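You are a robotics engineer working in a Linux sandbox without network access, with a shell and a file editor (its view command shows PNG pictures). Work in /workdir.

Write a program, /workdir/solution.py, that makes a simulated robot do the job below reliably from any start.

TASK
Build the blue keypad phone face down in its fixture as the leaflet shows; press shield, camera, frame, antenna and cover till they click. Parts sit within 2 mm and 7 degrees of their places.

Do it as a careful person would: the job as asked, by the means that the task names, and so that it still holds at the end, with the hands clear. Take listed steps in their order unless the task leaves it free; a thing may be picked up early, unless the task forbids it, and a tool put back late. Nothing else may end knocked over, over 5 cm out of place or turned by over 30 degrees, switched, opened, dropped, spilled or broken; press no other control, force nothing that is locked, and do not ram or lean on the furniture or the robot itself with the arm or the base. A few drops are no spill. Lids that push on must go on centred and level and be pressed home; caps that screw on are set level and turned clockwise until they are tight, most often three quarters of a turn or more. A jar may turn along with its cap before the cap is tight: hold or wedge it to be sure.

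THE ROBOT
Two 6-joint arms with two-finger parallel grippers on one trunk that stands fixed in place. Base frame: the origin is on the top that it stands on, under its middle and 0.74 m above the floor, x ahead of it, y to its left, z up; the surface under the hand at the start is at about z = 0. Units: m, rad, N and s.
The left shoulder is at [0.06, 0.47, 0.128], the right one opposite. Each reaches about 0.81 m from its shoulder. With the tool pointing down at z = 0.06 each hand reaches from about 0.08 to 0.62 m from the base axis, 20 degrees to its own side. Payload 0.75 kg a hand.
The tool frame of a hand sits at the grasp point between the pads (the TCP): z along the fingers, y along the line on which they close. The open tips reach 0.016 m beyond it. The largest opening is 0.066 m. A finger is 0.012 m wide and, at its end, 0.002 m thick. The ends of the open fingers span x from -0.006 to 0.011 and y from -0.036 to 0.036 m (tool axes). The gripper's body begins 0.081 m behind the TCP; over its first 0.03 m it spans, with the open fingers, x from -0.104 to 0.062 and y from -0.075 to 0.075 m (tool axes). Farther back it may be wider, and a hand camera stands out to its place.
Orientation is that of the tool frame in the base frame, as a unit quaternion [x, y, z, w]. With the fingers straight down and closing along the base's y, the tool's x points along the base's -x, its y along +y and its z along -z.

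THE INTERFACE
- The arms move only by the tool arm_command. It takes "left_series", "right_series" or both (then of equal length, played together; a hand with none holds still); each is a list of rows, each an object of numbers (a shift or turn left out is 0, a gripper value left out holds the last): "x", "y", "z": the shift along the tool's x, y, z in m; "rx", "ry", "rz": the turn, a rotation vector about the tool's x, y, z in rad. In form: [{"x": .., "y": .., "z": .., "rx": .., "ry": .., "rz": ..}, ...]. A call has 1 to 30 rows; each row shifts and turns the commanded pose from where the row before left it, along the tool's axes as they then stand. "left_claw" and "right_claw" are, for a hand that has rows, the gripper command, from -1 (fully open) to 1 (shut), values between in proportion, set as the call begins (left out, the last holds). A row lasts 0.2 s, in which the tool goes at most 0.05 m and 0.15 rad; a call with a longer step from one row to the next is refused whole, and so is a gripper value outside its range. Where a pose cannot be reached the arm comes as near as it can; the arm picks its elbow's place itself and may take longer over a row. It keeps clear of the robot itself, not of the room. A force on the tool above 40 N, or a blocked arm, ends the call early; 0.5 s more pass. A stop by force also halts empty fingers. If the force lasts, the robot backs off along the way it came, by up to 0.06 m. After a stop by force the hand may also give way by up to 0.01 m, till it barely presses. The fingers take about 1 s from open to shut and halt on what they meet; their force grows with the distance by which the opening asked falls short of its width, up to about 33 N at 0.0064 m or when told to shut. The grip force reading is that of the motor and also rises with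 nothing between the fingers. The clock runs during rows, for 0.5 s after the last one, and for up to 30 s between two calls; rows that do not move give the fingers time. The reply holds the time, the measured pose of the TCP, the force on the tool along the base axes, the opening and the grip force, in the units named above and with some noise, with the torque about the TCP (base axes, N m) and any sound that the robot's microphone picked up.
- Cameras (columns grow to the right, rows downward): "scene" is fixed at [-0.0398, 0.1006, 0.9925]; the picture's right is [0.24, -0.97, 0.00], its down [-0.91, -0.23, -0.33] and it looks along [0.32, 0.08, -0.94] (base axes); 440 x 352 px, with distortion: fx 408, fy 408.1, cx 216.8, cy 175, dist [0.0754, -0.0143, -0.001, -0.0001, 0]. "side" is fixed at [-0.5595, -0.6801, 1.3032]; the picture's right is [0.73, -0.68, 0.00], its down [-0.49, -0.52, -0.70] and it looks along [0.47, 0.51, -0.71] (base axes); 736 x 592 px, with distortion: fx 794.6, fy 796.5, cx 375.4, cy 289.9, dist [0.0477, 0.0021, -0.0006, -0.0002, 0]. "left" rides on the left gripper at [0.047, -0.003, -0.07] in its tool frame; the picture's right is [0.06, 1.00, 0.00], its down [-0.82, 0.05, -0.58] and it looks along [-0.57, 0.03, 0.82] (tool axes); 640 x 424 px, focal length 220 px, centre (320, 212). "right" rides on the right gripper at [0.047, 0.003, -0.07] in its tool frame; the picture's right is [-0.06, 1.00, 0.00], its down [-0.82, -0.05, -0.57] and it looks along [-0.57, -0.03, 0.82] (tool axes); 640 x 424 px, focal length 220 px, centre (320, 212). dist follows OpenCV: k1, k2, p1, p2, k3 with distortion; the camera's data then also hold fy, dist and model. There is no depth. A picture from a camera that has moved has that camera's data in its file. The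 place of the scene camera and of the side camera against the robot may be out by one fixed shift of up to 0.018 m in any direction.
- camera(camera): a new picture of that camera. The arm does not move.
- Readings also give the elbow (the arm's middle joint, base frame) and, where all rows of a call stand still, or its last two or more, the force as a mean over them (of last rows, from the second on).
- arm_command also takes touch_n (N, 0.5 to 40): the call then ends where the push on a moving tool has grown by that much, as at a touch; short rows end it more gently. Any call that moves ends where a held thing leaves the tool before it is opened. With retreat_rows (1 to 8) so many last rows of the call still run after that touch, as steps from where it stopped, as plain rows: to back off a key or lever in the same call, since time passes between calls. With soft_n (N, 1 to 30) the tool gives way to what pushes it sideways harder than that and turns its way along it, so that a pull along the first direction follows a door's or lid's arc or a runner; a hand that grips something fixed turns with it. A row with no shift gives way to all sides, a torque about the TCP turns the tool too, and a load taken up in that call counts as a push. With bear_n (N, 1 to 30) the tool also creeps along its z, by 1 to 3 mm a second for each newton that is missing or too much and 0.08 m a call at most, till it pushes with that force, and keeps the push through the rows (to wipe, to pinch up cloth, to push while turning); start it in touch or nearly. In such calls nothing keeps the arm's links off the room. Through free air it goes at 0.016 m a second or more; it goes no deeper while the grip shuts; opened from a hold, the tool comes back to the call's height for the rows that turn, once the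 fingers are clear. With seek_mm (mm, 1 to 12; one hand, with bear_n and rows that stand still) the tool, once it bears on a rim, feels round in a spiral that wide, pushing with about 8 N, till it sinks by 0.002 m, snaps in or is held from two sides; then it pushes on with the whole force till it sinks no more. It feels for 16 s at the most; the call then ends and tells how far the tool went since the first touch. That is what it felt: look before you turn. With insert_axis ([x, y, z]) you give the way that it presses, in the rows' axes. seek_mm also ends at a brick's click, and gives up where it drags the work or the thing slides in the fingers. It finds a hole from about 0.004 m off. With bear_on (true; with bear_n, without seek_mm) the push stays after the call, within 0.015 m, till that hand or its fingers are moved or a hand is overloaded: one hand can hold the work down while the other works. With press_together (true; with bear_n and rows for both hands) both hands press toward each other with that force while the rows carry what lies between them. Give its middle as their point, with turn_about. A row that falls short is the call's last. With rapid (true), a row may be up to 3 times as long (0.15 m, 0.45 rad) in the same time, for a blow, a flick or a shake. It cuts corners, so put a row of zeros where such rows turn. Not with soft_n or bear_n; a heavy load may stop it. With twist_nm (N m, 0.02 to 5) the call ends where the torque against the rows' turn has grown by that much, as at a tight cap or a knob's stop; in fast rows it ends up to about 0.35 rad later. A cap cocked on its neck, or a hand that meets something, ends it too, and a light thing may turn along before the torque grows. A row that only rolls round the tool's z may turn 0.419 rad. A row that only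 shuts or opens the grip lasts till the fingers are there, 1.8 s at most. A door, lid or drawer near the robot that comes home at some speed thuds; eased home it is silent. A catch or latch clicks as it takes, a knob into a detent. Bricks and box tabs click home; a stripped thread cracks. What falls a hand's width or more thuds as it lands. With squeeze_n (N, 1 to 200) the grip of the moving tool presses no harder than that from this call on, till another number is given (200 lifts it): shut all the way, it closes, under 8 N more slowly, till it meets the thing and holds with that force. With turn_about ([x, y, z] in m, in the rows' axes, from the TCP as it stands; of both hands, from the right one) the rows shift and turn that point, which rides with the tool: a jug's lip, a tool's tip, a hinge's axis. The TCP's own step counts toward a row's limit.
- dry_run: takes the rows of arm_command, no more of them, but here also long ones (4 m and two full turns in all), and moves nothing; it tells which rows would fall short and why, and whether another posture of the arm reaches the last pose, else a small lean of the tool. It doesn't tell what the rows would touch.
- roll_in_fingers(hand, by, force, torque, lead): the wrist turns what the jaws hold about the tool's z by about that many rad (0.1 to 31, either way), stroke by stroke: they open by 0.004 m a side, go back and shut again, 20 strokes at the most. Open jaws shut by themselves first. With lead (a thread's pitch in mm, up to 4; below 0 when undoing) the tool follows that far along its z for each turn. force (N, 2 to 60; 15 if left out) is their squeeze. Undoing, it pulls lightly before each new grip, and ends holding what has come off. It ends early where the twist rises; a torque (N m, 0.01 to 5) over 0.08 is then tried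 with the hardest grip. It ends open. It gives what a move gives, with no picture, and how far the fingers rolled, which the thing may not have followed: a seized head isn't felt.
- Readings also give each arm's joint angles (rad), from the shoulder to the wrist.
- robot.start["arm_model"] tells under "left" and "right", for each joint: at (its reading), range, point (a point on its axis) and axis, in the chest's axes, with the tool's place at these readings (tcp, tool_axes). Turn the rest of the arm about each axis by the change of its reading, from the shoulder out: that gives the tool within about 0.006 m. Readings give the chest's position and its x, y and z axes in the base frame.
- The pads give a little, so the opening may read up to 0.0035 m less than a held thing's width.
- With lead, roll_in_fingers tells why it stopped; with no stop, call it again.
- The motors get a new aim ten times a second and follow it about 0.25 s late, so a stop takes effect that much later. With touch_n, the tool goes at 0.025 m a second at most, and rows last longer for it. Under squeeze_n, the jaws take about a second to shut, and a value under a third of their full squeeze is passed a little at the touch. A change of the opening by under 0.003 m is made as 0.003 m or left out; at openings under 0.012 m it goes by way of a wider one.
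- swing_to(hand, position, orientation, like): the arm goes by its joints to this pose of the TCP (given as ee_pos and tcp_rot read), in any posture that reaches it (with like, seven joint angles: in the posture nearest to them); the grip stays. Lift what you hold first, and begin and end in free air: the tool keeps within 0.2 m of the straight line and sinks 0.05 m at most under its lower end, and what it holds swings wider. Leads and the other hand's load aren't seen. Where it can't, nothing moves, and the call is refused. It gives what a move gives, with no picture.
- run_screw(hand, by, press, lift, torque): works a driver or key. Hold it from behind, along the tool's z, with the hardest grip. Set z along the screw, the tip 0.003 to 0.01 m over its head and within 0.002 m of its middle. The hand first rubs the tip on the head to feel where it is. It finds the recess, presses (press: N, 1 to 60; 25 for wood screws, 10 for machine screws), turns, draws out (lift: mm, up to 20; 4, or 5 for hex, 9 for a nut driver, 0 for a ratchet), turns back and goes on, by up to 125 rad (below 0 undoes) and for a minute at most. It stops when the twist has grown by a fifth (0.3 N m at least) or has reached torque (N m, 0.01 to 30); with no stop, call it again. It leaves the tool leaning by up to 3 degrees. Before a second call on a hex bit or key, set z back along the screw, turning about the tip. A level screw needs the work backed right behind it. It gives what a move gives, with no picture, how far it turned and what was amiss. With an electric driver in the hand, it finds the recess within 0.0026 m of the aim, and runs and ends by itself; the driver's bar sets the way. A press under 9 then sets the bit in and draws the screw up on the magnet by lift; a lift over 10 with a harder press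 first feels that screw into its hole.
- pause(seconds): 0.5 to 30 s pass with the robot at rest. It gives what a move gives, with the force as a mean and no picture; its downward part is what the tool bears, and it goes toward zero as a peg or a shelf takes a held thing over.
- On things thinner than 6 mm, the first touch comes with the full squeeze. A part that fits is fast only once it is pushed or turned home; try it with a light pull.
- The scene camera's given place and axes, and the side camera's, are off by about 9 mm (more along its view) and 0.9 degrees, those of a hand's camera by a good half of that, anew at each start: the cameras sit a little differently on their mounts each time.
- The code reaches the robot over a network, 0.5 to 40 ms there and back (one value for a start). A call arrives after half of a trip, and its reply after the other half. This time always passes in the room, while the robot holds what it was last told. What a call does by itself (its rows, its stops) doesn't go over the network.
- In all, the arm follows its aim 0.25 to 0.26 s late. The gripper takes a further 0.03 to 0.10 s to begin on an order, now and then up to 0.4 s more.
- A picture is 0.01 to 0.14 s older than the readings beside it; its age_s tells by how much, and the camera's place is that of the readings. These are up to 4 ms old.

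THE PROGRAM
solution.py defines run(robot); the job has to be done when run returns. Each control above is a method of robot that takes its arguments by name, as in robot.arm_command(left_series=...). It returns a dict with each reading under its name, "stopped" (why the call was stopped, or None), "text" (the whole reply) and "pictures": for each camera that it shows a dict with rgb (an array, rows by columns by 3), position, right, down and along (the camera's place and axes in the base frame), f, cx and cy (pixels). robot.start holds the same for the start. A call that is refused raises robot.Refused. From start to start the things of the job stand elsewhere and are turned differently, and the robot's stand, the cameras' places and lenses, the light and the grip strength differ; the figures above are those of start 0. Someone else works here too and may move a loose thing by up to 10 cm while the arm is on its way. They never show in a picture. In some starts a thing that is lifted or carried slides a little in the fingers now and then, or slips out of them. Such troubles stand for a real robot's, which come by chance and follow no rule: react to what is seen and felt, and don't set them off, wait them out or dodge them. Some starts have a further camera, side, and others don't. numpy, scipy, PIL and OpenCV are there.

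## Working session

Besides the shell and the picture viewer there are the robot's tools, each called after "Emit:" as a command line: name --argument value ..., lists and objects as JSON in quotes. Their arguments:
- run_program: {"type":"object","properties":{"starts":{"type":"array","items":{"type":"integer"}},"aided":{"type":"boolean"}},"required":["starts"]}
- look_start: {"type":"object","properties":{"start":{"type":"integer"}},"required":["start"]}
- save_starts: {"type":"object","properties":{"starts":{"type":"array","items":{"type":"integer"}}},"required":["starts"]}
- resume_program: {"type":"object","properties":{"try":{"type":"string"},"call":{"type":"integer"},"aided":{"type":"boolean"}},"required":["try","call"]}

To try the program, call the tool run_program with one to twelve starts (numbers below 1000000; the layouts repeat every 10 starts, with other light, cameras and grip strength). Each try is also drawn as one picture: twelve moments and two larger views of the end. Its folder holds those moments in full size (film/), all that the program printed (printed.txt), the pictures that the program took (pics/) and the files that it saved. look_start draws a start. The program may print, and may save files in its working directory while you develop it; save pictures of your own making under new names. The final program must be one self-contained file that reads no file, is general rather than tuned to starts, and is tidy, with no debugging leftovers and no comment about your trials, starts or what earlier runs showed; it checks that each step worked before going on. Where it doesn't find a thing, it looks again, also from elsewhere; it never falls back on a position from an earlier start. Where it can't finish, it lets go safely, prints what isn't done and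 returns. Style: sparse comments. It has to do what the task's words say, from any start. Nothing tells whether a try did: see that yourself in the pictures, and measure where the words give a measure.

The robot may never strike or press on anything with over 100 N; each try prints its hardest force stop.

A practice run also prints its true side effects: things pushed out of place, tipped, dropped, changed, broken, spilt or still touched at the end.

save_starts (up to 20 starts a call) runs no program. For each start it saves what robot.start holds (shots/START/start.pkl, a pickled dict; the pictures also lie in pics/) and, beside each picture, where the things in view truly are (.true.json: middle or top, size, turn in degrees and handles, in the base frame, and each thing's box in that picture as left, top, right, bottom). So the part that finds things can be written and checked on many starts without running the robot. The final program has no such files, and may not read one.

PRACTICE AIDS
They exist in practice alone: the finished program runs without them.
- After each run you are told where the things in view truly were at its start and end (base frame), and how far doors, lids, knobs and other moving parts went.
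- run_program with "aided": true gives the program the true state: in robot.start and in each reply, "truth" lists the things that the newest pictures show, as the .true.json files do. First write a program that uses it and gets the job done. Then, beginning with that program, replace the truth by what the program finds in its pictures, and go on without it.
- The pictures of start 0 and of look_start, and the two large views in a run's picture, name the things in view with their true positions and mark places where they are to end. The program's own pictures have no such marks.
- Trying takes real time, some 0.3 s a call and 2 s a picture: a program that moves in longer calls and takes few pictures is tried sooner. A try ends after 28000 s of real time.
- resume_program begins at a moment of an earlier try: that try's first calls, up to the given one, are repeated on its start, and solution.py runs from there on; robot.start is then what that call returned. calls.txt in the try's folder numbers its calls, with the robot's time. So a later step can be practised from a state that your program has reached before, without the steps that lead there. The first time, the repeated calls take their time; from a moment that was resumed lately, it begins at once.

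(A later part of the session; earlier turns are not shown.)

```bash
cd /workdir; cat src/a_geometry.py src/b_world.py src/c_shapes.py src/d_models.py
```

```text
"""Builds the keypad phone in its fixture. Lengths are in mm; a part's x axis points to the phone's top."""
from dataclasses import dataclass
from functools import cached_property
from itertools import product

import cv2
import numpy as np
from numpy.linalg import inv, norm
from scipy.linalg import block_diag
from scipy.spatial.transform import Rotation


# ---------------------------------------------------------------- geometry

def twist(v):
    T = np.eye(4)
    T[:3, :3] = cv2.Rodrigues(np.array(v[3:], float))[0]
    T[:3, 3] = v[:3]
    return T


def untwist(T):
    return np.r_[T[:3, 3], Rotation.from_matrix(T[:3, :3]).as_rotvec()]


def frame(x=0.0, y=0.0, z=0.0, yaw=0.0):
    return twist((x, y, z, 0, 0, np.radians(yaw)))


def tilted(pitch, roll=0.0):
    return twist((0, 0, 0, 0, -np.radians(pitch), 0)) @ twist((0, 0, 0, np.radians(roll), 0, 0))


DOWN = np.diag([-1.0, 1, -1, 1])
DEGREES = np.r_[1, 1, 1, [np.pi / 180] * 3]


def six(T):
    return untwist(T) / DEGREES


def moved(T, points):
    return np.asarray(points, float) @ T[:3, :3].T + T[:3, 3]


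def heading(T):
    return np.degrees(np.arctan2(T[1, 0], T[0, 0]))


def wrapped(angle, period=360):
    return (angle + period / 2) % period - period / 2


def lean(T):
    return np.degrees(np.arccos(min(abs(T[2, 2]), 1)))


def adjoint(T):
    A = np.zeros((6, 6))
    A[:3, :3] = A[3:, 3:] = T[:3, :3]
    A[:3, 3:] = np.cross(T[:3, 3], T[:3, :3].T).T
    return A


def forward(side, q):
    """The tool's pose and the joints' screws; side is 1 for the left arm and -1 for the right."""
    roll, bend = np.array([0.0, 0, -side]), np.array([0.0, 1, 0])
    links = [(0, 0, roll), (0, 0, bend), (60, 300, bend), (0, 300, roll), (0, 0, bend), (0, 0, roll)]
    T, screws = frame(60, 470 * side, 128.2), []
    for (x, z, axis), angle in zip(links, q):
        T = T @ twist((x, 0, z, *(axis * angle)))
        axis = T[:3, :3] @ axis
        screws.append(np.r_[np.cross(T[:3, 3], axis), axis])
    return T @ frame(z=199.7), np.array(screws).T


def inverse(side, T):
    """Joint angles for a tool pose, or for the nearest one where it lies out of reach."""
    x, y, z = T[:3, 3] - 199.7 * T[:3, 2] - (60, 470 * side, 128.2)
    upper, kink = np.hypot(300, 60), np.arctan2(60, 300)
    elbow = np.arccos(np.clip((x * x + y * y + z * z - upper ** 2 - 300 ** 2) / (600 * upper), -1, 1))
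    shoulder = np.arctan2(np.hypot(x, y), z) - np.arctan2(300 * np.sin(elbow), upper + 300 * np.cos(elbow))
    waist = np.arctan2(y, x)
    M = (frame(yaw=np.degrees(waist)) @ twist((0, 0, 0, 0, shoulder + elbow, 0)))[:3, :3].T @ T[:3, :3]
    return np.array([-side * waist, shoulder - kink, elbow + kink, -side * np.arctan2(M[1, 2], M[0, 2]),
                     np.arccos(min(M[2, 2], 1)), -side * np.arctan2(M[2, 1], -M[2, 0])])


# ---------------------------------------------------------------- what is known, as one Kalman filter

class World:
    def __init__(self):
        self.bodies, self.P = [], np.zeros((0, 0))

    def shift(self, step):
        for body in self.bodies:
            body.shift(step[body.slot])

    def snapshot(self):
        return [(body.parent, body.state.copy()) for body in self.bodies], self.P.copy()

    def restore(self, snapshot):
        for body, (parent, state) in zip(self.bodies, snapshot[0]):
            body.parent, body.state = parent, state.copy()
        self.P = snapshot[1].copy()

    def measure(self, H, surprise, sigma):
        gain = self.P @ H.T @ inv(H @ self.P @ H.T + np.diag(np.square(sigma)))
        self.P = self.P - gain @ H @ self.P
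        self.shift(gain @ surprise)


class Body:
    """A pose in its parent's frame, uncertain by sigma (mm and degrees along its own axes)."""

    def __init__(self, world, parent, state, sigma, shape=None):
        self.world, self.parent, self.state, self.shape, self.sigma = world, parent, state, shape, sigma
        self.slot = slice(len(world.P), len(world.P) + 6)
        self.match, self.seen = 0.0, 0
        world.bodies.append(self)
        world.P = block_diag(world.P, np.zeros((6, 6)))
        self.loosen(sigma)

    def local(self):
        return self.state, adjoint(self.state)

    def shift(self, step):
        self.state = self.state @ twist(step)

    def pose(self):
        return self.parent.pose() @ self.local()[0] if self.parent else self.local()[0]

    def screws(self):
        if self.parent:
            J, above = self.parent.screws(), adjoint(self.parent.pose())
        else:
            J, above = np.zeros((6, len(self.world.P))), np.eye(6)
        J[:, self.slot] = above @ self.local()[1]
        return J

    def against(self, other):
        """How the filter's state moves this body against another, along its own axes."""
        return adjoint(inv(self.pose())) @ (self.screws() - (other.screws() if other else 0))

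    def doubt(self, other):
        G = self.against(other)
        return np.sqrt(np.maximum(np.diag(G @ self.world.P @ G.T), 0)) / DEGREES

    def loosen(self, sigma):
        self.world.P[self.slot, self.slot] += np.diag((DEGREES * sigma) ** 2)

    def put(self, parent, state, sigma):
        self.parent, self.state = parent, state
        self.world.P[self.slot] = self.world.P[:, self.slot] = 0
        self.loosen(sigma)

    def attach(self, parent):
        F = np.eye(len(self.world.P))
        F[self.slot] = self.against(parent)
        self.world.P = F @ self.world.P @ F.T
        self.parent, self.state = parent, inv(parent.pose()) @ self.pose() if parent else self.pose()

    def turn(self, yaw):
        F = np.eye(len(self.world.P))
        F[self.slot, self.slot] = adjoint(frame(yaw=-yaw))
        self.state, self.world.P = self.state @ frame(yaw=yaw), F @ self.world.P @ F.T

    def fade(self, keep):
        self.state = twist(keep * untwist(self.state))
        self.world.P[self.slot] *= keep
        self.world.P[:, self.slot] *= keep
        self.loosen(np.sqrt(1 - keep ** 2) * np.array(self.sigma))


class Linkage(Body):
    """An arm at its joint readings; its state is the errors of those readings."""

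    def __init__(self, world, base, side):
        super().__init__(world, base, np.zeros(6), (0.005, 0.015, 0.015, 1.5, 2.5, 4))
        self.side, self.readings, self.cached = side, np.zeros(6), (None, None)

    def local(self):
        q = self.readings + self.state
        if not np.array_equal(q, self.cached[0]):
            self.cached = q, forward(self.side, q)
        return self.cached[1]

    def shift(self, step):
        self.state = self.state + step


# ---------------------------------------------------------------- shapes

def rect(x, y, w, h, r=0.0):
    n = 1 if r == 0 else 3 if r < 1.6 else 7
    points = []
    for k, (sx, sy) in enumerate([(1, 1), (-1, 1), (-1, -1), (1, -1)]):
        for a in np.linspace(k * np.pi / 2, (k + 1) * np.pi / 2, n):
            points.append((x + sx * (w / 2 - r) + r * np.cos(a), y + sy * (h / 2 - r) + r * np.sin(a)))
    return np.array(points)


def disc(x, y, d):
    a = np.linspace(0, 2 * np.pi, 24 if d > 5 else 12, endpoint=False)
    return np.c_[x + d / 2 * np.cos(a), y + d / 2 * np.sin(a)]


def prism(outline, z0, z1, colour, holes=(), side=0.5, shiny=False):
    side = np.multiply(colour, side) if np.isscalar(side) else side
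    return [([np.asarray(outline, float)] + [h[::-1] for h in holes], z0, z1, tuple(map(float, colour)),
             tuple(map(float, side)), shiny)]


def paint(outline, z, colour, shiny=False):
    return prism(outline, z + 0.01, z + 0.01, colour, shiny=shiny)


class Shape:
    """Upright prisms, cut into layers that are painted from the lowest up."""

    def __init__(self, prisms, ground=None):
        self.ground, self.layers, corners, following, n = ground, [], [], [], 0
        for loops, z0, z1, top, side, shiny in prisms:
            ends = np.cumsum([0] + [len(l) for l in loops])
            xy = np.vstack(loops)
            step = np.concatenate([np.roll(np.arange(a, b), -1) for a, b in zip(ends, ends[1:])])
            cuts = np.linspace(z0, z1, 1 + max(1, int(np.ceil((z1 - z0) / 2.6))))
            for lo, hi in zip(cuts, cuts[1:]):
                corners.append(np.c_[xy, np.full(len(xy), lo), np.full(len(xy), hi)])
                following.append(step + n)
                self.layers.append((hi, n + ends, top if hi == z1 else None, side if hi > lo else None, shiny))
                n += len(xy)
        corners = np.vstack(corners)
        self.low, self.high, self.next = corners[:, :3], corners[:, [0, 1, 3]], np.concatenate(following)
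        edge = self.low[self.next] - self.low
        self.outward = np.c_[edge[:, 1], -edge[:, 0], np.zeros(n)]
        self.half, self.top = np.abs(self.low[:, :2]).max(0), self.high[:, 2].max()
        self.radius = norm(self.low[:, :2], axis=1).max()

    @cached_property
    def surface(self):
        """Points on the upper faces, half a millimetre apart."""
        half = int(2 * self.radius) + 2
        heights = np.full((2 * half + 1,) * 2, -np.inf, np.float32)
        for z, ends, top, _, _ in sorted(self.layers, key=lambda layer: layer[0]):
            if top:
                corners = np.int32((2 * self.high[ends[0]:ends[-1], :2] + half) * 16)
                cv2.fillPoly(heights, np.split(corners, ends[1:-1] - ends[0]), float(z), shift=4)
        v, u = np.nonzero(np.isfinite(heights))
        return np.c_[(u - half) / 2, (v - half) / 2, heights[v, u]]


# ---------------------------------------------------------------- the kit

BOARD, BLUE, STEEL, GOLD = (200, 185, 155), (52, 70, 112), (170, 160, 150), (215, 165, 80)
MAT, PLATE = (60, 120, 135), (150, 140, 135)
GREY, BLACK, WHITE, ORANGE = (80, 79, 80), (30, 28, 28), (225, 215, 200), (215, 110, 45)
CASE = rect(0, 0, 134, 56, 7)
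CAVITY = rect(0, 0, 130.8, 52.8, 5.4)


def brackets(x, y, w, h, long_x, long_y, thick, z0, z1, colour, side=1.0, inset=0.0):
    out = []
    for sx in (-1, 1):
        for sy in (-1, 1):
            out += prism(rect(x + sx * (w - long_x) / 2, y + sy * (h + thick + inset) / 2, long_x, thick - inset), z0, z1, colour, side=side)
            out += prism(rect(x + sx * (w + thick + inset) / 2, y + sy * (h - long_y) / 2, thick - inset, long_y), z0, z1, colour, side=side)
    return out


def fixture_model():
    out = prism(rect(0, 0, 182, 90.8, 6), -6, 0, PLATE, shiny=True) + paint([(89.9, 0), (77, 11), (77, -11)], 0, (190, 60, 50))
    out += brackets(0, 0, 134.8, 56.8, 22, 22, 5.9, 0, 2.45, np.multiply(ORANGE, 0.8), 0.7)
    out += brackets(0, 0, 134.8, 56.8, 22, 22, 5.9, 2.45, 4.9, ORANGE, 0.75, 1.7)
    for x in (-83, 83):
        for y in (-37.1, 37.1):
            out += prism(disc(x, y, 7.7), 0, 0.8, (185, 175, 165), shiny=True)
    return out


def shell_model():
    dark = np.multiply(BLUE, 0.4)
    out = prism(CASE, 0, 1.5, np.multiply(BLUE, 0.7), [rect(-26, 0, 51, 41)], 0.7) + prism(CASE, 1.5, 7.1, BLUE, [CAVITY])
    out += paint(rect(30, 0, 40, 32), 1.5, (95, 100, 95))
    for x, pin in ((-59.5, 16.5), (58, -16.5)):
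        out += prism(disc(x, pin, 5.6), 1.5, 5.6, BLUE) + prism(disc(x, -pin, 5.6), 1.5, 5.6, BLUE)
        out += prism(disc(x, pin, 2.6), 5.6, 8.9, np.multiply(BLUE, 0.8))
    for x, w, h, long_x, long_y in ((30, 44.7, 36.7, 7, 7), (58.9, 8.7, 16.7, 4.35, 3), (-59.8, 7.7, 12.7, 3.85, 3)):
        out += brackets(x, 0, w, h, long_x, long_y, 1.1, 1.5, 2.7, dark)
    return out


def main_board_model():
    out = prism(rect(0, 0, 126, 44, 3), 0, 1, (45, 110, 60), [disc(58, -16.5, 3.5), disc(-59.5, 16.5, 3.5)])
    for x, w, h, top in ((-38, 17, 20, 3), (-17, 17, 20, 3), (-59.6, 6, 8, 3.7)):
        out += prism(rect(x, 0, w, h), 1, top, STEEL)
    out += prism(rect(13, 3, 10.5, 10.5), 1, 2.3, (70, 62, 62)) + prism(rect(22, -6, 6, 8), 1, 2.3, (70, 62, 62))
    return out + brackets(16, 0, 27.6, 31.6, 6, 6, 0.8, 1, 3.3, STEEL, 0.6) + brackets(49, 0, 13, 13, 4, 4, 0.8, 1, 3.7, BLACK, 0.6)


def inner_frame_model():
    dark = np.multiply(GREY, 0.6)
    out = prism(CASE, 0, 5.6, GREY, [CAVITY]) + prism(CASE, 5.6, 6.8, GREY, [rect(49, 0, 13.8, 13.8)])
    out += prism(CASE, 6.8, 8.5, GREY, [CAVITY]) + paint(rect(-17, 0, 52, 30, 1), 6.8, WHITE)
    for x, y, w, h, long_x, long_y, top in ((-17, 0, 60.7, 40.7, 9, 9, 9.5), (-56.5, 0, 11.6, 42.6, 5.8, 4, 9.1),
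                                            (58, 16, 8.7, 12.7, 4.35, 3, 8.5)):
        out += brackets(x, y, w, h, long_x, long_y, 0.9, 6.8, top, dark)
    for y, d in ((-12.5, 20.8), (14, 12.8)):
        out += prism(disc(29, y, d + 1.6), 6.8, 9.4, dark, [disc(29, y, d)], 1)
    for y in (-4, 0, 4):
        out += prism(rect(14.1, y, 1.6, 2.4), 6.8, 9.8, GOLD)
    return out


def cover_model():
    out = prism(CASE, 0, 8.8, BLUE) + prism(rect(0, 0, 133, 55, 6.5), 8.8, 9.4, BLUE, side=1)
    out += paint(disc(49, 0, 12), 9.4, WHITE) + paint(disc(49, 0, 8.7), 9.41, BLACK)
    for k in range(-2, 3):
        out += paint(rect(29 + 3 * k, -12.5, 1.2, 14 - 2 * abs(k)), 9.4, (55, 55, 60))
    return out


def display_model():
    out = prism(rect(0, 0, 44, 36, 1), 0, 4, (175, 170, 165), side=0.75, shiny=True)
    out += paint(rect(-16.7, 0, 8.6, 22), 4, (225, 140, 35)) + paint(rect(3, 0, 23.4, 13.8), 4, WHITE, True)
    return out + paint(rect(2.7, 0.6, 16.8, 6.6), 4.01, (125, 118, 105))


def key_sheet_model():
    out = prism(rect(0, 0, 55, 45, 2), 1.8, 5.5, WHITE, side=0.7, shiny=True) + paint(disc(19.7, 0, 10.9), 5.5, (115, 112, 112))
    for x in -19.95 + 9.56 * np.arange(4):
        for y in (-12.45, 0, 12.45):
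            out += paint(disc(x, y, 6.8), 5.5, (150, 145, 142))
    return out


def padded_model(w, h, colour):
    out = prism(rect(0, 0, w, h, 1.4), 0, 3.8, colour, side=0.7, shiny=True)
    return out + paint(rect(0, h / 4, 1.8, 1.8), 3.8, GOLD) + paint(rect(0, -h / 4, 1.8, 1.8), 3.8, GOLD)


def shield_model():
    out = prism(rect(0, 0, 26, 30, 0.8), 0, 3, (165, 155, 145), side=0.7, shiny=True)
    return out + [dot for x in (-8, 0, 8) for y in (-10, 0, 10) for dot in paint(disc(x, y, 1.3), 3, BLACK)]


def camera_model():
    out = prism(rect(0, 0, 12, 12, 0.8), 0, 6.7, (42, 40, 42), side=0.85) + prism(disc(0, 0, 7.6), 6.7, 10.3, (76, 73, 73), side=0.45)
    return out + paint(disc(0, 0, 4.7), 10.3, (48, 58, 115))


def torch_model():
    return prism(rect(0, 0, 8, 12, 1), 0, 6, WHITE, side=0.65, shiny=True) + paint(disc(0, 0, 5), 6, (230, 195, 60))


def motor_model():
    return prism(disc(0, 0, 12), 0, 5.1, (170, 160, 150), side=0.9, shiny=True) + paint(disc(0, 0, 9), 5.1, (55, 95, 150))


def ringer_model():
    out = prism(disc(0, 0, 20), 0, 5.8, (55, 52, 52), side=0.7) + paint(disc(0, 0, 17), 5.8, (130, 128, 128))
    return out + paint(disc(0, 0, 8), 5.81, (175, 168, 158), True)


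def battery_model():
    return prism(rect(0, 0, 60, 40, 1.4), 0, 7, WHITE, side=0.6) + paint(rect(27.6, 0, 4.75, 39.6), 7, (70, 65, 62))


def antenna_model():
    out, turns = prism(rect(0, 0, 11, 42, 1.7), 0, 5.8, (165, 45, 35), side=0.6), (18.2, 8.1, 0, -8.1, -18.2)
    for y in turns:
        out += paint(rect(0, y, 7.4, 1.4), 5.8, GOLD)
    for x, a, b in zip((3, -3, 3, -3), turns, turns[1:]):
        out += paint(rect(x, (a + b) / 2, 1.4, a - b), 5.8, GOLD)
    return out


def shifted(prisms, x, y, z, yaw):
    T = frame(x, y, z, yaw)
    return [([loop @ T[:2, :2].T + (x, y) for loop in loops], z0 + z, z1 + z, *rest) for loops, z0, z1, *rest in prisms]


@dataclass
class Kind:
    name: str
    model: list
    board: str          # the board that it comes on
    stored: tuple       # x, y, z and turn on that board
    stand: tuple        # size of the block under it there
    holder: str
    seat: tuple         # x, y, z in the holder
    grips: list         # x, height and turn of the fingertips on the part, and their lowest z in the holder
    turns: int = 1      # in how many turns it looks the same; 0 if round
    press: tuple = ()   # the points to press on till it clicks
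    hides: tuple = ()


def along_case(height):
    return [(x, height, 0, 0) for x in (0, 18, -18, 35, -35)]


KIT = [
    Kind('front shell', shell_model(), 'large', (0, -126, 7, 2), None, 'fixture', (0, 0, 0), along_case(2.5)),
    Kind('display', display_model(), 'small', (-52, -102, 7, 3), (31.7, 23.5), 'front shell', (30, 0, 1.5), [(0, 1.2, 0, 1.8)]),
    Kind('key sheet', key_sheet_model(), 'small', (40, -102, 7, -3), (41, 30.5), 'front shell', (-26, 0, -0.2),
         [(0, 2.6, 90, 3.7), (0, 3.2, 0, 7.6)]),
    Kind('microphone', padded_model(7, 12, (65, 135, 65)), 'small', (-22, -34, 7, 0), (5.9, 8.8), 'front shell',
         (-59.8, 0, 1.5), [(2.2, 1.8, 0, 5.5)], 2),
    Kind('earpiece', padded_model(8, 16, (60, 57, 58)), 'small', (-66, -34, 7, 0), (6.7, 10.8), 'front shell',
         (58.9, 0, 1.5), [(-2.2, 1.8, 0, 5.5)], 2),
    Kind('main board', main_board_model(), 'large', (0, -42, 7, -2), None, 'front shell', (0, 0, 6),
         [(8.5, -1.2, 0, 7.2), (-17, 1.3, 0, 0)], hides=('display', 'key sheet', 'microphone', 'earpiece')),
    Kind('shield', shield_model(), 'small', (28, -34, 7, 4), (17.6, 19.6), 'main board', (16, 0, 1.1), [(0, 0.9, 0, 1)], 2,
         [(0, 0)]),
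    Kind('camera', camera_model(), 'small', (76, -34, 7, 0), (10, 10), 'main board', (49, 0, 1.1), [(0, 3, 0, 3.7)], 4,
         [(0, 0)]),
    Kind('inner frame', inner_frame_model(), 'large', (0, 42, 0, 1), None, 'front shell', (0, 0, 6.3), along_case(2.8), 1,
         [(0, 0), (-40, 0), (36, 2)], ('main board', 'shield')),
    Kind('torch', torch_model(), 'small', (44, 26, 7, 0), (7, 9), 'inner frame', (58, 16, 6.8), [(0, 2.5, 0, 8.5)], 2),
    Kind('motor', motor_model(), 'small', (-6, 26, 7, 0), (8, 8), 'inner frame', (29, 14, 6.8), [(0, 2.4, 0, 9.4)], 0),
    Kind('ringer', ringer_model(), 'small', (-62, 26, 7, 0), (12.8, 12.8), 'inner frame', (29, -12.5, 6.8), [(0, 2.6, 0, 9.4)], 0),
    Kind('battery', battery_model(), 'small', (26, 96, 7, 3), (43, 27.5), 'inner frame', (-17, 0, 6.8), [(0, 2.2, 0, 6.8)]),
    Kind('antenna', antenna_model(), 'small', (-62, 96, 7, -3), (9, 31), 'inner frame', (-56.5, 0, 6.8), [(0, 2.5, 0, 9.1)], 2,
         [(0, 0)]),
    Kind('back cover', cover_model(), 'large', (0, 126, 0, -1), None, 'inner frame', (0, 0, 7.2), along_case(3), 1,
         [(0, 0), (-40, 0), (36, 0)], ('torch', 'motor', 'ringer', 'battery', 'antenna')),
]


def stands_model(board):
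    return [block for kind in KIT if kind.board == board and kind.stand
            for block in prism(rect(*kind.stored[:2], *kind.stand), 0, 7, np.multiply(BOARD, 0.87), side=0.3)]


def stocked_model(board):
    return [layer for kind in KIT if kind.board == board for layer in shifted(kind.model, *kind.stored)]
```

```bash
cd /workdir; cat src/e_vision.py; cat t47.py; tail -n 5 /tmp/o1; tail -n 5 /tmp/o2; ls -la w*.pkl
```

```text
# ---------------------------------------------------------------- vision

FINGER = np.array([(14.9, 14.5, -15), (8.5, 1.35, 15.8), (8.5, 0, 15.8), (-1.45, 0, 15.8), (-16.2, 4.1, -25)])
SLACK = DEGREES * (0.08, 0.08, 0.08, 0.04, 0.04, 0.04)


class Picture:
    def __init__(self, shot, arm):
        self.rgb, self.arm, self.reading, self.opening = shot['rgb'].astype(np.float32), arm, arm.reading, arm.opening
        self.f, self.centre = shot['f'], np.array([shot['cx'] - 0.5, shot['cy'] - 0.5])
        self.size = np.array(self.rgb.shape[1::-1])

    def seen_pose(self, body):
        return inv(self.arm.camera.pose()) @ body.pose()

    def project(self, points):
        return points[..., :2] / np.maximum(points[..., 2:], 5) * self.f + self.centre

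    def rays(self, pixels):
        return np.c_[(pixels - self.centre) / self.f, np.ones(len(pixels))]

    def finger_corners(self):
        return [(FINGER + (0, self.opening / 2, 0)) * (1, side, 1) for side in (-1, 1)]

    def fingers(self, fine=1):
        mask = np.zeros(self.size[::-1] * fine, np.uint8)
        for corners, border in zip(self.finger_corners(), (-9, self.size[0] + 9)):
            line = self.project(moved(self.seen_pose(self.arm.tool), corners))
            line = np.vstack([(border, line[0, 1] - 8), line, 4 * line[-1] - 3 * line[-2], (border, 900)])
            cv2.fillPoly(mask, [np.int32(((line + 0.5) * fine - 0.5) * 16)], 1, shift=4)
        return mask

    def redness(self, body, point):
        self.arm.assume(self.reading)
        u, v = self.project(moved(self.seen_pose(body), point))
        red, green, blue = cv2.getRectSubPix(self.rgb, (3, 3), (u, v)).mean((0, 1)) + 10
        return red / (green + blue)

    def shows(self, body):
        points = moved(self.seen_pose(body), body.shape.high)
        pixels = self.project(points)
        return ((points[:, 2] > 30) & (pixels > 0).all(1) & (pixels < self.size).all(1)).any() and points[:, 2].min() > 10


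def camera_pose(shot):
    T = frame(*np.multiply(shot['position'], 1000))
    T[:3, :3] = Rotation.from_matrix(np.c_[shot['right'], shot['down'], shot['along']]).as_matrix()
    return T


def render(picture, bodies, fine=4):
    """Colours of the bodies as the picture should show them, and which layer owns each pixel."""
    jobs, spread = [], []
    for body in bodies:
        shape, T, level = body.shape, picture.seen_pose(body), body.pose()[2, 3]
        low, high = picture.project(moved(T, shape.low)), picture.project(moved(T, shape.high))
        quads = np.stack([low, low[shape.next], high[shape.next], high], 1)
        facing = ((inv(T)[:3, 3] - shape.low) * shape.outward).sum(1) > 0
        spread += [low, high]
        jobs += [(level + layer[0], body, layer, quads, facing) for layer in shape.layers]
    spread = np.vstack(spread)
    corner = np.clip(spread.min(0) - 8, 0, picture.size - 16).astype(int)
    w, h = np.clip(spread.max(0) + 8, corner + 16, picture.size).astype(int) - corner
    canvas = np.empty((h * fine, w * fine, 3), np.uint8)
    cv2.rectangle(canvas, (0, 0), (w * fine, h * fine), BOARD, -1)
    for body in bodies:
        if body.shape.ground:
            apron = np.c_[rect(0, 0, *(2 * body.shape.half + 14)), np.full(4, body.shape.low[0, 2])]
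            apron = picture.project(moved(picture.seen_pose(body), apron)) - corner
            cv2.fillPoly(canvas, [np.int32(apron * fine)], body.shape.ground)
    owner = np.zeros((h, w), np.uint16)
    jobs.sort(key=lambda job: job[0])
    for k, (_, body, (z, ends, top, side, _), quads, facing) in enumerate(jobs, 1):
        mine = quads[ends[0]:ends[-1]] - corner
        faces = []
        if side and facing[ends[0]:ends[-1]].any():
            faces.append((mine[facing[ends[0]:ends[-1]]], side))
        if top:
            faces.append((np.split(mine[:, 3], ends[1:-1] - ends[0]), top))
        for loops, colour in faces:
            cv2.fillPoly(canvas, [np.int32(((loop + 0.5) * fine - 0.5) * 16) for loop in loops], colour, shift=4)
            cv2.fillPoly(owner, [np.int32(loop * 16) for loop in loops], k, shift=4)
    colours = cv2.resize(canvas, (w, h), interpolation=cv2.INTER_AREA).astype(np.float32)
    return colours, owner, corner, np.array([(0, 0, 1)] + [(bodies.index(j[1]), j[2][0], j[2][4]) for j in jobs])


def slopes(image, pixels, normals, taps):
    along = normals[:, ::-1] * [-1, 1]
    total = 0
    for side in (-1, 0, 1):
        grid = np.float32(pixels[:, None] + side * along[:, None] + taps[:, None] * normals[:, None])
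        total = total + cv2.remap(image, grid[..., 0], grid[..., 1], cv2.INTER_CUBIC, borderMode=cv2.BORDER_REPLICATE)
    return (total[:, 2:] - total[:, :-2]) / 3


def edge_offsets(picture, colours, corner, pixels, normals, shiny, reach, blur):
    """For each drawn edge, the three likeliest offsets to the picture's edge, and how well each matches."""
    image = picture.rgb if blur < 1 else cv2.GaussianBlur(picture.rgb, (0, 0), np.sqrt(blur ** 2 - 0.4))
    step = 0.5 if blur < 1 else 1.0
    half, shifts = int(round(3 * max(blur, 0.8) / step)), int(reach / step)
    model = slopes(colours, pixels - corner, normals, step * np.arange(-half - 1, half + 2))
    real = slopes(image, pixels, normals, step * np.arange(-half - shifts - 1, half + shifts + 2))
    window = np.hanning(2 * half + 5)[2:-2].astype(np.float32)
    both, energy = (np.lib.stride_tricks.sliding_window_view(a, 2 * half + 1, axis=1) for a in (real, (real ** 2).sum(2)))
    both, energy = np.einsum('nsct,ntc->ns', both, model * window[:, None]), energy @ window
    size = np.sqrt((model ** 2).sum(2) @ window + 1e-6)[:, None]
    score = both / size / np.sqrt(energy + (0.06 * size) ** 2 + 150)
    score[shiny] = np.maximum(score[shiny], -0.9 * score[shiny])
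    a, b, c = score[:, :-2], score[:, 1:-1], score[:, 2:]
    peaks = np.where((b > a) & (b >= c), np.maximum(b, 0), 0)
    best = np.argsort(-peaks, axis=1)[:, :3]
    a, b, c, quality = (np.take_along_axis(x, best, 1) for x in (a, b, c, peaks))
    return step * (best + 1 - shifts + np.clip(0.5 * (a - c) / np.minimum(a - 2 * b + c, -1e-6), -1, 1)), quality


def body_edges(picture, bodies, blur):
    colours, owner, corner, layers = render(picture, bodies)
    colours = cv2.GaussianBlur(colours, (0, 0), blur)
    gx, gy = (cv2.Sobel(colours, -1, *d, scale=1 / 8) for d in ((1, 0), (0, 1)))
    xx, yy, xy = (cv2.transform(a * b, np.ones((1, 3))) for a, b in ((gx, gx), (gy, gy), (gx, gy)))
    strength = np.sqrt(xx + yy)
    h, w = owner.shape
    free = cv2.dilate(picture.fingers(), np.ones((7, 7), np.uint8))[corner[1]:corner[1] + h, corner[0]:corner[0] + w] == 0
    cells = (strength * free)[2:2 + (h - 4) // 3 * 3, 2:2 + (w - 4) // 3 * 3]
    cells = cells.reshape(len(cells) // 3, 3, -1, 3).transpose(0, 2, 1, 3).reshape(len(cells) // 3, -1, 9)
    row, col = np.nonzero(cells.max(2) > 8 / blur)
    best = cells[row, col].argmax(1)
    v, u = 2 + 3 * row + best // 3, 2 + 3 * col + best % 3
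    angle = 0.5 * np.arctan2(2 * xy[v, u], xx[v, u] - yy[v, u])
    du, dv = np.rint(np.cos(angle)).astype(int), np.rint(np.sin(angle)).astype(int)
    front = cv2.dilate(owner, np.ones((3, 3), np.uint8))[v, u]
    keep = (strength[v, u] >= np.maximum(strength[v + dv, u + du], strength[v - dv, u - du])) & (front > 0)
    u, v, angle, (which, height, _) = u[keep], v[keep], angle[keep], layers[front[keep]].T
    shiny = cv2.dilate(np.uint8(layers[:, 2])[owner], np.ones((3, 3), np.uint8))[v, u] > 0
    pixels, which = np.c_[u, v] + corner * 1.0, which.astype(int)
    rays, T = picture.rays(pixels), np.array([picture.seen_pose(body) for body in bodies])[which]
    depth = (height + (T[:, :3, 2] * T[:, :3, 3]).sum(1)) / (rays * T[:, :3, 2]).sum(1)
    return colours, corner, pixels, np.c_[np.cos(angle), np.sin(angle)], shiny, which, rays * depth[:, None]


def finger_edges(picture, bodies, blur):
    cover = cv2.resize(np.float32(picture.fingers(4)), tuple(picture.size), interpolation=cv2.INTER_AREA)
    colours = cv2.GaussianBlur(np.dstack([170 - 140 * cover] * 3), (0, 0), blur)
    points, normals = [], []
    for corners in picture.finger_corners():
        corners = moved(picture.seen_pose(bodies[0]), corners)
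        for a, b, shares in ((1, 0, (0.03, 0.8, 30)), (1, 2, (0.5, 0.5, 1)), (2, 3, (0.15, 0.85, 5)), (3, 4, (0.05, 0.8, 30))):
            along = np.diff(picture.project(corners[[a, b]]), axis=0)[0]
            points += [corners[a] + share * (corners[b] - corners[a]) for share in np.linspace(*shares)]
            normals += [along[::-1] * (1, -1) / norm(along)] * shares[2]
    points, nothing = np.array(points), np.zeros(len(points), int)
    return colours, np.zeros(2), picture.project(points), np.array(normals), nothing > 0, nothing, points


def fit(picture, bodies, reaches=(4, 2.5), edges=body_edges):
    """Updates the filter so that the bodies' edges lie on the picture's; notes on each body how well it matches."""
    camera = picture.arm.camera
    world, done = camera.world, 0
    picture.arm.assume(picture.reading)
    for reach in reaches:
        blur = 0.65 if reach <= 5 else reach / 7
        colours, corner, pixels, normals, shiny, which, points = edges(picture, bodies, blur)
        for body in bodies:
            body.match, body.seen = 0.0, 0
        if len(pixels) < 6:
            world.shift(np.zeros(len(world.P)) - done)
            return None
        offsets, quality = edge_offsets(picture, colours, corner, pixels, normals, shiny, reach, blur)
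        pull = np.c_[normals, -(normals * points[:, :2] / points[:, 2:]).sum(1)] * picture.f / points[:, 2:]
        J, slack = np.zeros((len(pixels), 6 * len(bodies))), []
        for k, body in enumerate(bodies):
            back, mine = inv(picture.seen_pose(body)), which == k
            local = pull[mine] @ back[:3, :3].T
            J[mine, 6 * k:6 * k + 6] = np.c_[local, np.cross(moved(back, points[mine]), local)]
            share = 0.12 / (body.shape.radius if body.shape else 30)
            slack += [np.eye(3) * 0.07 ** 2 + np.outer(back[:3, 3], back[:3, 3]) * share ** 2, np.diag(np.square([2, 2, 1])) * share ** 2]
        G = np.vstack([body.against(camera) for body in bodies])
        S = G @ world.P @ G.T + block_diag(*slack) + (G[:, camera.slot] * SLACK ** 2) @ G[:, camera.slot].T
        already = J @ G @ (np.zeros(len(world.P)) + done)
        change = np.zeros(len(pixels))
        for spread in np.geomspace(reach / 1.6, 0.6 * blur + 0.1, 10):
            belief = quality ** 4 * np.exp(-0.5 * ((offsets - change[:, None]) / spread) ** 2)
            sure = belief.sum(1)
            aim = (belief * offsets).sum(1) / (sure + 1e-12)
            weighted = J.T * (sure / (sure + 0.15) / (spread + 0.5) ** 2)
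            A = weighted @ J
            mix = inv(np.eye(len(A)) + A @ S)
            push = mix @ (weighted @ (aim + already))
            change = J @ (S @ push) - already
        step = world.P @ (G.T @ push)
        world.shift(step - done)
        done = step
        agree = (quality * (np.abs(offsets - change[:, None]) < 0.9)).max(1)
        for k in np.unique(which):
            bodies[k].match, bodies[k].seen = agree[which == k].mean(), (which == k).sum()
    P = world.P - world.P @ G.T @ mix @ A @ G @ world.P
    world.P = (P + P.T) / 2
    return dict(pixels=pixels, normals=normals, J=J, S=S, weight=sure / (sure + 0.15), residual=aim - change, agree=agree, which=which)


def likeness(picture, body):
    """How well the picture's colours agree with the body's, from 0 to 1."""
    picture.arm.assume(picture.reading)
    colours, owner, (u, v), _ = render(picture, [body])
    window = slice(v, v + owner.shape[0]), slice(u, u + owner.shape[1])
    inside = cv2.erode(np.uint8(owner > 0), np.ones((3, 3), np.uint8)) > picture.fingers()[window]
    if inside.sum() < 8:
        return 0.0
    features = []
    for image, cast in ((picture.rgb[window], (0.03, 0, -0.03)), (cv2.GaussianBlur(colours, (0, 0), 0.65), 0)):
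        values = np.log(image[inside] + 15) - cast
        grey = values.mean(1, keepdims=True)
        tint = values - grey
        feature = np.c_[tint - tint.mean(0) / 2, (grey - grey.mean()) / 5, np.full(len(grey), 0.1)].ravel()
        features.append(feature / norm(feature))
    return max(features[0] @ features[1], 0.0)


def contours(rgb, blur=1.1):
    """Colour gradients, scaled so that shade and contrast matter little."""
    smooth = cv2.GaussianBlur(np.log(np.maximum(rgb, 0) + 12), (0, 0), blur)
    gx, gy = (cv2.Sobel(smooth, -1, *d, scale=blur / 8) for d in ((1, 0), (0, 1)))
    size = np.sqrt((gx * gx + gy * gy).sum(2, keepdims=True) + 0.05 ** 2)
    return gx / size, gy / size


def plan_of(shape, yaw, scale):
    half = int(np.abs(moved(frame(yaw=yaw), shape.low)[:, :2]).max() * scale) + 5
    plan = np.full((8 * half + 4, 8 * half + 4, 3), shape.ground or BOARD, np.uint8)
    corners = (moved(frame(yaw=yaw), shape.high)[:, :2] * scale + half + 0.5) * 4 - 0.5
    for _, ends, top, _, _ in sorted(shape.layers, key=lambda layer: layer[0]):
        if top:
            cv2.fillPoly(plan, np.split(np.int32(corners[ends[0]:ends[-1]] * 16), ends[1:-1] - ends[0]), top, shift=4)
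    return cv2.resize(plan, (2 * half + 1,) * 2, interpolation=cv2.INTER_AREA).astype(np.float32)


def candidates(picture, pose, shape, span, turn, count=3):
    """Likely poses of a shape that lies in the plane of the given pose, within span and turn of it, best first."""
    picture.arm.assume(picture.reading)
    T = inv(picture.arm.camera.pose()) @ pose
    scale = float(np.clip(22 / shape.radius, 0.3 if span > 60 else 0.55, 1.6))
    half = int((span + shape.radius) * scale) + 6
    x, y = np.meshgrid(*[np.arange(-half, half + 1) / scale] * 2)
    grid = np.float32(picture.project(moved(T, np.stack([x, y, np.full_like(x, 0.7 * shape.top)], -1))))
    shrink = max(picture.f / norm(T[:3, 3]) / scale, 1)
    view = cv2.remap(cv2.GaussianBlur(picture.rgb, (0, 0), 0.4 * shrink), grid, None, cv2.INTER_LINEAR,
                     borderMode=cv2.BORDER_REPLICATE)
    shown = cv2.remap(1 - picture.fingers(), grid, None, cv2.INTER_NEAREST)
    shown = cv2.erode(shown, np.ones((3, 3), np.uint8)).astype(np.float32)
    seen = [g * shown[..., None] for g in contours(view)]
    found, steps = [], int(turn / np.degrees(2.2 / scale / shape.radius) + 0.7)
    for yaw in np.linspace(-turn, turn, 2 * steps + 1) if steps else [0]:
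        model = contours(plan_of(shape, yaw, scale))
        weight = sum((g * g).sum(2) for g in model)
        score = sum(cv2.matchTemplate(a, b, cv2.TM_CCORR) for a, b in zip(seen, model))
        score /= cv2.matchTemplate(shown, weight, cv2.TM_CCORR) + 0.25 * weight.sum()
        middle = len(score) // 2
        peaks = (score == cv2.dilate(score, np.ones((7, 7), np.uint8))) & (score > 0.6 * score.max())
        for v, u in zip(*np.nonzero(peaks)):
            if np.hypot(u - middle, v - middle) <= span * scale:
                found.append((score[v, u], (u - middle) / scale, (v - middle) / scale, yaw))
    kept = []
    for c in sorted(found, reverse=True):
        if all(np.hypot(c[1] - k[1], c[2] - k[2]) > 4 / scale or abs(c[3] - k[3]) > 20 for k in kept):
            kept.append(c)
        if len(kept) == count:
            break
    return [(score, pose @ frame(x, y, 0, yaw)) for score, x, y, yaw in kept]


class Limb:
    """An arm's place in the filter: its base, joints, tool and camera."""

    def __init__(self, world, name, start):
        self.name, self.side = name, 1 if name == 'left' else -1
        self.note(start)
        self.base = Body(world, None, np.eye(4), (2, 2, 2, 0.3, 0.3, 0.3))
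        self.linkage = Linkage(world, self.base, self.side)
        self.wrist = Body(world, self.linkage, np.eye(4), (1, 1, 1, 0.3, 0.3, 0.3))
        self.tool = Body(world, self.wrist, np.eye(4), (0.35, 0.35, 0.35, 0.15, 0.15, 0.15))
        self.camera = Body(world, self.tool, inv(self.reading) @ camera_pose(start['pictures'][name]), (4, 4, 4, 0.6, 0.6, 0.6))
        self.linkage.readings, self.assumed = inverse(self.side, self.reading), self.reading

    def note(self, reply):
        self.reading = frame(*np.multiply(reply[self.name + '_ee_pos'], 1000))
        self.reading[:3, :3] = Rotation.from_quat(reply[self.name + '_tcp_rot']).as_matrix()
        self.opening = reply[self.name + '_gripper_width'] * 1000

    def assume(self, reading):
        if reading is not self.assumed:
            step = untwist(inv(self.assumed) @ reading)
            self.tool.fade(np.exp(-(norm(step[:3]) + 150 * norm(step[3:])) / 150))
            self.linkage.readings, self.assumed = inverse(self.side, reading), reading


from rp import *
out=[];oldw=Job.watch;ref={}
def watch(job,arm):
    part=arm.held
    if ref.get('n')!=id(part.kind) or job.fresh: ref.update(n=id(part.kind),state=part.state.copy(),k=0);job.fresh=False
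    oldw(job,arm);pic=arm.lastpic;t=job.left.robot.truth.get(TN[part.kind.name])
    names={**{p:n for n,p in job.parts.items()},job.fixture:'fixture',job.boards['small']:'small'}
    out.append(dict(run=run,n=pic.n,k=ref['k'],name=part.kind.name,arm=arm.name,cam=arm.camera.pose(),tool=arm.tool.pose(),opening=pic.opening,ref=ref['state'],after=part.state.copy(),
      poses={n:b.pose() for b,n in names.items()},bodies=[names[b] for b in job.in_view(pic)],truth=t,shot=dict(rgb=cv2.imencode('.png',np.uint8(pic.rgb))[1],f=pic.f,cx=pic.centre[0]+.5,cy=pic.centre[1]+.5)));ref['k']+=1
Job.watch=watch
wrap(Job,'pick',before=lambda j,*a:setattr(j,'fresh',True))
for run in sys.argv[2:]:
    replay(run,lambda job:(job.begin(),job.build()),420 if run=='025_start10' else 10**6)
pickle.dump(out,open('/workdir/'+sys.argv[1],'wb'));print(len(out))
the battery slipped out of the fingers: looking for it
353
the camera is no longer under the fingers: looking for it
44
the camera is not in its seat: looking for it
the camera is not in its seat: looking for it
the motor is no longer under the fingers: looking for it
the camera is not where it was: looking for it
438
-rw-r--r-- 1 agent agent 122762231 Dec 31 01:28 w1.pkl
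-rw-r--r-- 1 agent agent 163173779 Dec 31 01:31 w2.pkl
-rw-r--r-- 1 agent agent  17672193 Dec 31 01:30 w3.pkl
```

```bash
cd /workdir; cat rp.py; cat ds.py; cat sm.py; cat fin.py; cat crop.py; cat ed.py
```

```text
"offline replay: from rp import *; job=replay(run)"
import glob,os,sys
_d='/tmp/rp'+os.environ.get('RP','');os.makedirs(_d,exist_ok=True);os.chdir(_d);sys.path.insert(0,'/workdir')
exec(''.join(open(f).read() for f in sorted(glob.glob(os.environ.get('SRC','/workdir/src')+'/*.py')))+open('/workdir/z_dev.py').read())
from mont import mont
class End(BaseException): pass
class Dead:
    Refused=KeyError
    def __getattr__(s,n):
        def f(**k): raise End()
        return f
def calls(run,upto=10**6): return recorded(glob.glob(f'/workdir/runs/{run}/calls.pkl')[0],upto)
def replay(run,script,upto=10**6):
    job=Job(Recorder(Dead(),calls(run,upto)))
    try: script(job)
    except End: pass
    return job
"recorded pictures with the filter's poses"
from rp import *
def looks(run):
    d={}
    with open(f'/workdir/runs/{run}/poses.pkl','rb') as f:
        while True:
            try: r=pickle.load(f)
            except EOFError: break
            d[r[0]]=dict(n=r[0],arm=r[1],cam=r[2],tool=r[3],opening=r[4],poses=r[5],bodies=r[6])
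    for i,c in enumerate(calls(run)):
        if i in d: d[i]['shot']=list(c[2]['pictures'].values())[0]
    return d
def top(L,pose,box,z,s=4,gamma=.6):
    x,y=np.meshgrid(np.arange(box[0],box[1],1/s),np.arange(box[3],box[2],-1/s))
    p=moved(inv(L['cam'])@pose,np.stack([x,y,np.full_like(x,z)],-1));sh=L['shot']
    g=np.float32(p[...,:2]/np.maximum(p[...,2:],5)*sh['f']+(sh['cx']-.5,sh['cy']-.5))
    im=cv2.remap(sh['rgb'],g,None,cv2.INTER_CUBIC);return np.uint8(255*(im/255)**gamma)
def grid(im,box,s,step=10,col=(255,0,0)):
    for x in range(int(np.ceil(box[0]/step))*step,int(box[1]),step):
        for y in range(int(np.ceil(box[2]/step))*step,int(box[3]),step):
            cv2.circle(im,(int((x-box[0])*s),int((box[3]-y)*s)),1 if x or y else 3,col,-1)
    return im
class Fake:
    def __init__(s,L,world):
        s.opening=L['opening'];s.reading=np.eye(4);s.name=L['arm']
        s.tool=Body(world,None,L['tool'],(.2,.2,.2,.05,.05,.05));s.camera=Body(world,s.tool,inv(L['tool'])@L['cam'],(.05,)*3+(.02,)*3)
    def assume(s,r): pass
def shapes():
    S={k.name:Shape(k.model) for k in KIT};S['fixture']=Shape(fixture_model(),MAT);S['small']=Shape(stands_model('small'));return S
def scene(L,S,names=None):
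    w=World();pic=Picture(L['shot'],Fake(L,w))
    B={n:Body(w,None,L['poses'][n].copy(),(.3,.3,.3,.3,.3,.5),S[n]) for n in names or L['bodies']}
    return w,pic,B
import sys,re,glob
def vec(s): return [float(x) for x in s.split()]
def vs(l): return [vec(x) for x in re.findall(r'\[([^\]]*)\]',l)]
f=lambda v,n=3:' '.join('%.1f'%x for x in v[:n]).replace('-0.0','0').replace('0.0','0')
want=sys.argv[2] if len(sys.argv)>2 else ''
for d in sorted(glob.glob(f'/workdir/runs/{sys.argv[1]}*')):
    print('==',d.split('/')[-1],open(d+'/printed.txt').read().strip().splitlines()[-1:][0][:100] if open(d+'/printed.txt').read().strip() else '');steps=[];parts=[]
    for l in open(d+'/dev.txt'):
        w=l.split()
        if w and w[0].isupper() and w[0].isalpha(): steps.append([l,[]])
        elif steps: steps[-1][1].append(l)
    for head,ls in steps:
        w=head.split();names=re.findall(r"'([^']*)'",head)
        if w[0]=='END': print(head.strip());continue
        part=names[-1]
        if w[0]=='INSTALL': parts.append([part[:6]+' '+w[1]]);continue
        looks=[]
        for a,b in zip(ls,ls[1:]):
            if a.startswith('  look') and 'tips->part' in b:
                m=re.search(re.escape(part[:6].strip())+r' +([\d.]+)/',a);looks.append((m.group(1) if m else '  -',vs(b)))
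        tries='+'.join(l.split()[3]+('' if 'True' in l else '!') for l in ls if l.startswith('  settle'))
        o='%s%s %s m%s'%(w[0][:4],'r' if names[0]=='right' else '',tries,','.join(m[2:] for m,_ in looks))
        if looks and w[0]=='PICK': o+=' g['+f(looks[-1][1][0][:3:2])+']'
        if looks and w[0]=='PLACE':
            g0,g1=prev,looks[-1][1][0]
            if max(abs(a-b) for a,b in zip(g0[:3],g1[:3]))>.7 or max(abs(a-b) for a,b in zip(g0[3:5],g1[3:5]))>2: o+=' SLID['+f(g1,5)+']'
            for l in ls:
                if l.startswith('  release') and names[0]=='left': o+=' r['+f(vs(l)[0])+'] F%.0f'%vs(l)[1][2]
        if looks and w[0]=='SEATED': o+=' ['+f(looks[-1][1][1],6)+']'+(' T['+f(looks[-1][1][3])+']' if len(looks[-1][1])>3 else '')
        if w[0]=='PRESS': o+=' '+' '.join(b.split()[2]+'N' for a,b in zip(ls,ls[1:]) if 'snap' in a)
        if w[0]=='SEEK': o='SEEK@'+w[1]+' '+' '.join(l.split()[2] for l in ls if l.startswith('  sight') and len(l.split())>3)
        if looks: prev=looks[-1][1][0]
        o+=''.join(' !!'+l[4:60].strip() for l in ls if l.startswith('  ! ') and not re.search('snap|stops so far[^,]*, the hardest at \d+ N.\]|every row|fall short|left the tool',l))
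        o+=''.join(' ##'+re.sub(' +',' ',l[2:130].strip()) for l in ls if l.startswith('# '))
        parts[-1].append(o)
    for p in parts:
        s=' | '.join(p)
        if re.search(want,s): print(s)
"end state check from the last truth of each part, and events"
import sys,glob,pickle,numpy as np,re
GOAL={'front shell':(310,170,13),'display module':(310,140.5,12),'key sheet':(310,196.5,11),'earpiece':(310,111.5,12),'microphone':(310,230.3,12),'green main board':(310,170.5,16),'shield can':(310,154.5,17),'camera module':(310,121.5,21),'inner frame':(310,170,18),'torch lamp':(325.7,112.3,23),'vibration motor':(324,141.3,22.5),'ringer speaker':(297.3,141.3,23),'white battery':(310,187.3,23),'antenna block':(310,226.8,23),'back cover':(310,170,25)}
for d in sorted(glob.glob(f'/workdir/runs/{sys.argv[1]}*')):
    T={}
    with open(d+'/calls.pkl','rb') as f:
        pickle.load(f)
        while True:
            try: c=pickle.load(f)
            except EOFError: break
            for t in c[2].get('truth') or []: T[t['name']]=t
    bad=[(n,T[n]['centre'],T[n]['yaw'],T[n]['tilt']) for n,g in GOAL.items() if n in T and (np.abs(np.array(T[n]['centre'])*1000-g).max()>1.3 or T[n]['tilt']>2 or abs(T[n]['yaw']+90)>4 and not n.startswith(('vib','ring')))]
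    print(d.split('/')[-1],'OK' if not bad else bad,'|',' / '.join(open(d+'/printed.txt').read().strip().splitlines()))
"crop.py name part cols half run:call... : picture and rendering round a part"
from ds import *
S=shapes();name,part,cols,half=sys.argv[1],sys.argv[2],int(sys.argv[3]),float(sys.argv[4]);ims=[];D={}
for a in sys.argv[5:]:
    run,n=a.split(':')
    if run not in D: D[run]=looks(run)
    L=D[run][int(n)];w,pic,B=scene(L,S,sorted(set(L['bodies'])|{part}))
    T=pic.seen_pose(B[part]);c=moved(T,(0,0,S[part].top/2));u,v=pic.project(c);r=half*pic.f/c[2];s=75/r
    M=np.array([[s,0,75-s*u],[0,s,75-s*v]]);im=cv2.warpAffine(pic.rgb,M,(150,150),flags=cv2.INTER_CUBIC)
    big=Picture.__new__(Picture);big.__dict__=dict(pic.__dict__);big.f=pic.f*s;big.centre=pic.centre*s+M[:,2];big.size=np.array([150,150])
    col,own,k,_=render(big,list(B.values()),2);mod=np.full((150,150,3),200,np.float32);mod[k[1]:k[1]+len(col),k[0]:k[0]+col.shape[1]]=col
    mod[big.fingers()>0]=45
    o=np.uint8(255*(np.clip(np.vstack([im,mod]),0,255)/255)**.65);cv2.putText(o,a[4:].replace('start',''),(2,12),0,.4,(255,0,255),1);ims.append(o)
mont(ims,cols,name)
def sub(f,a,b,n=1):
    import glob
    p=glob.glob(f'/workdir/src/{f}*.py')[0] if len(f)==1 else '/workdir/'+f
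    s=open(p).read();assert s.count(a)>=1,('missing',a[:60]);assert n==0 or s.count(a)==n,('count',s.count(a),a[:60]);open(p,'w').write(s.replace(a,b))
```

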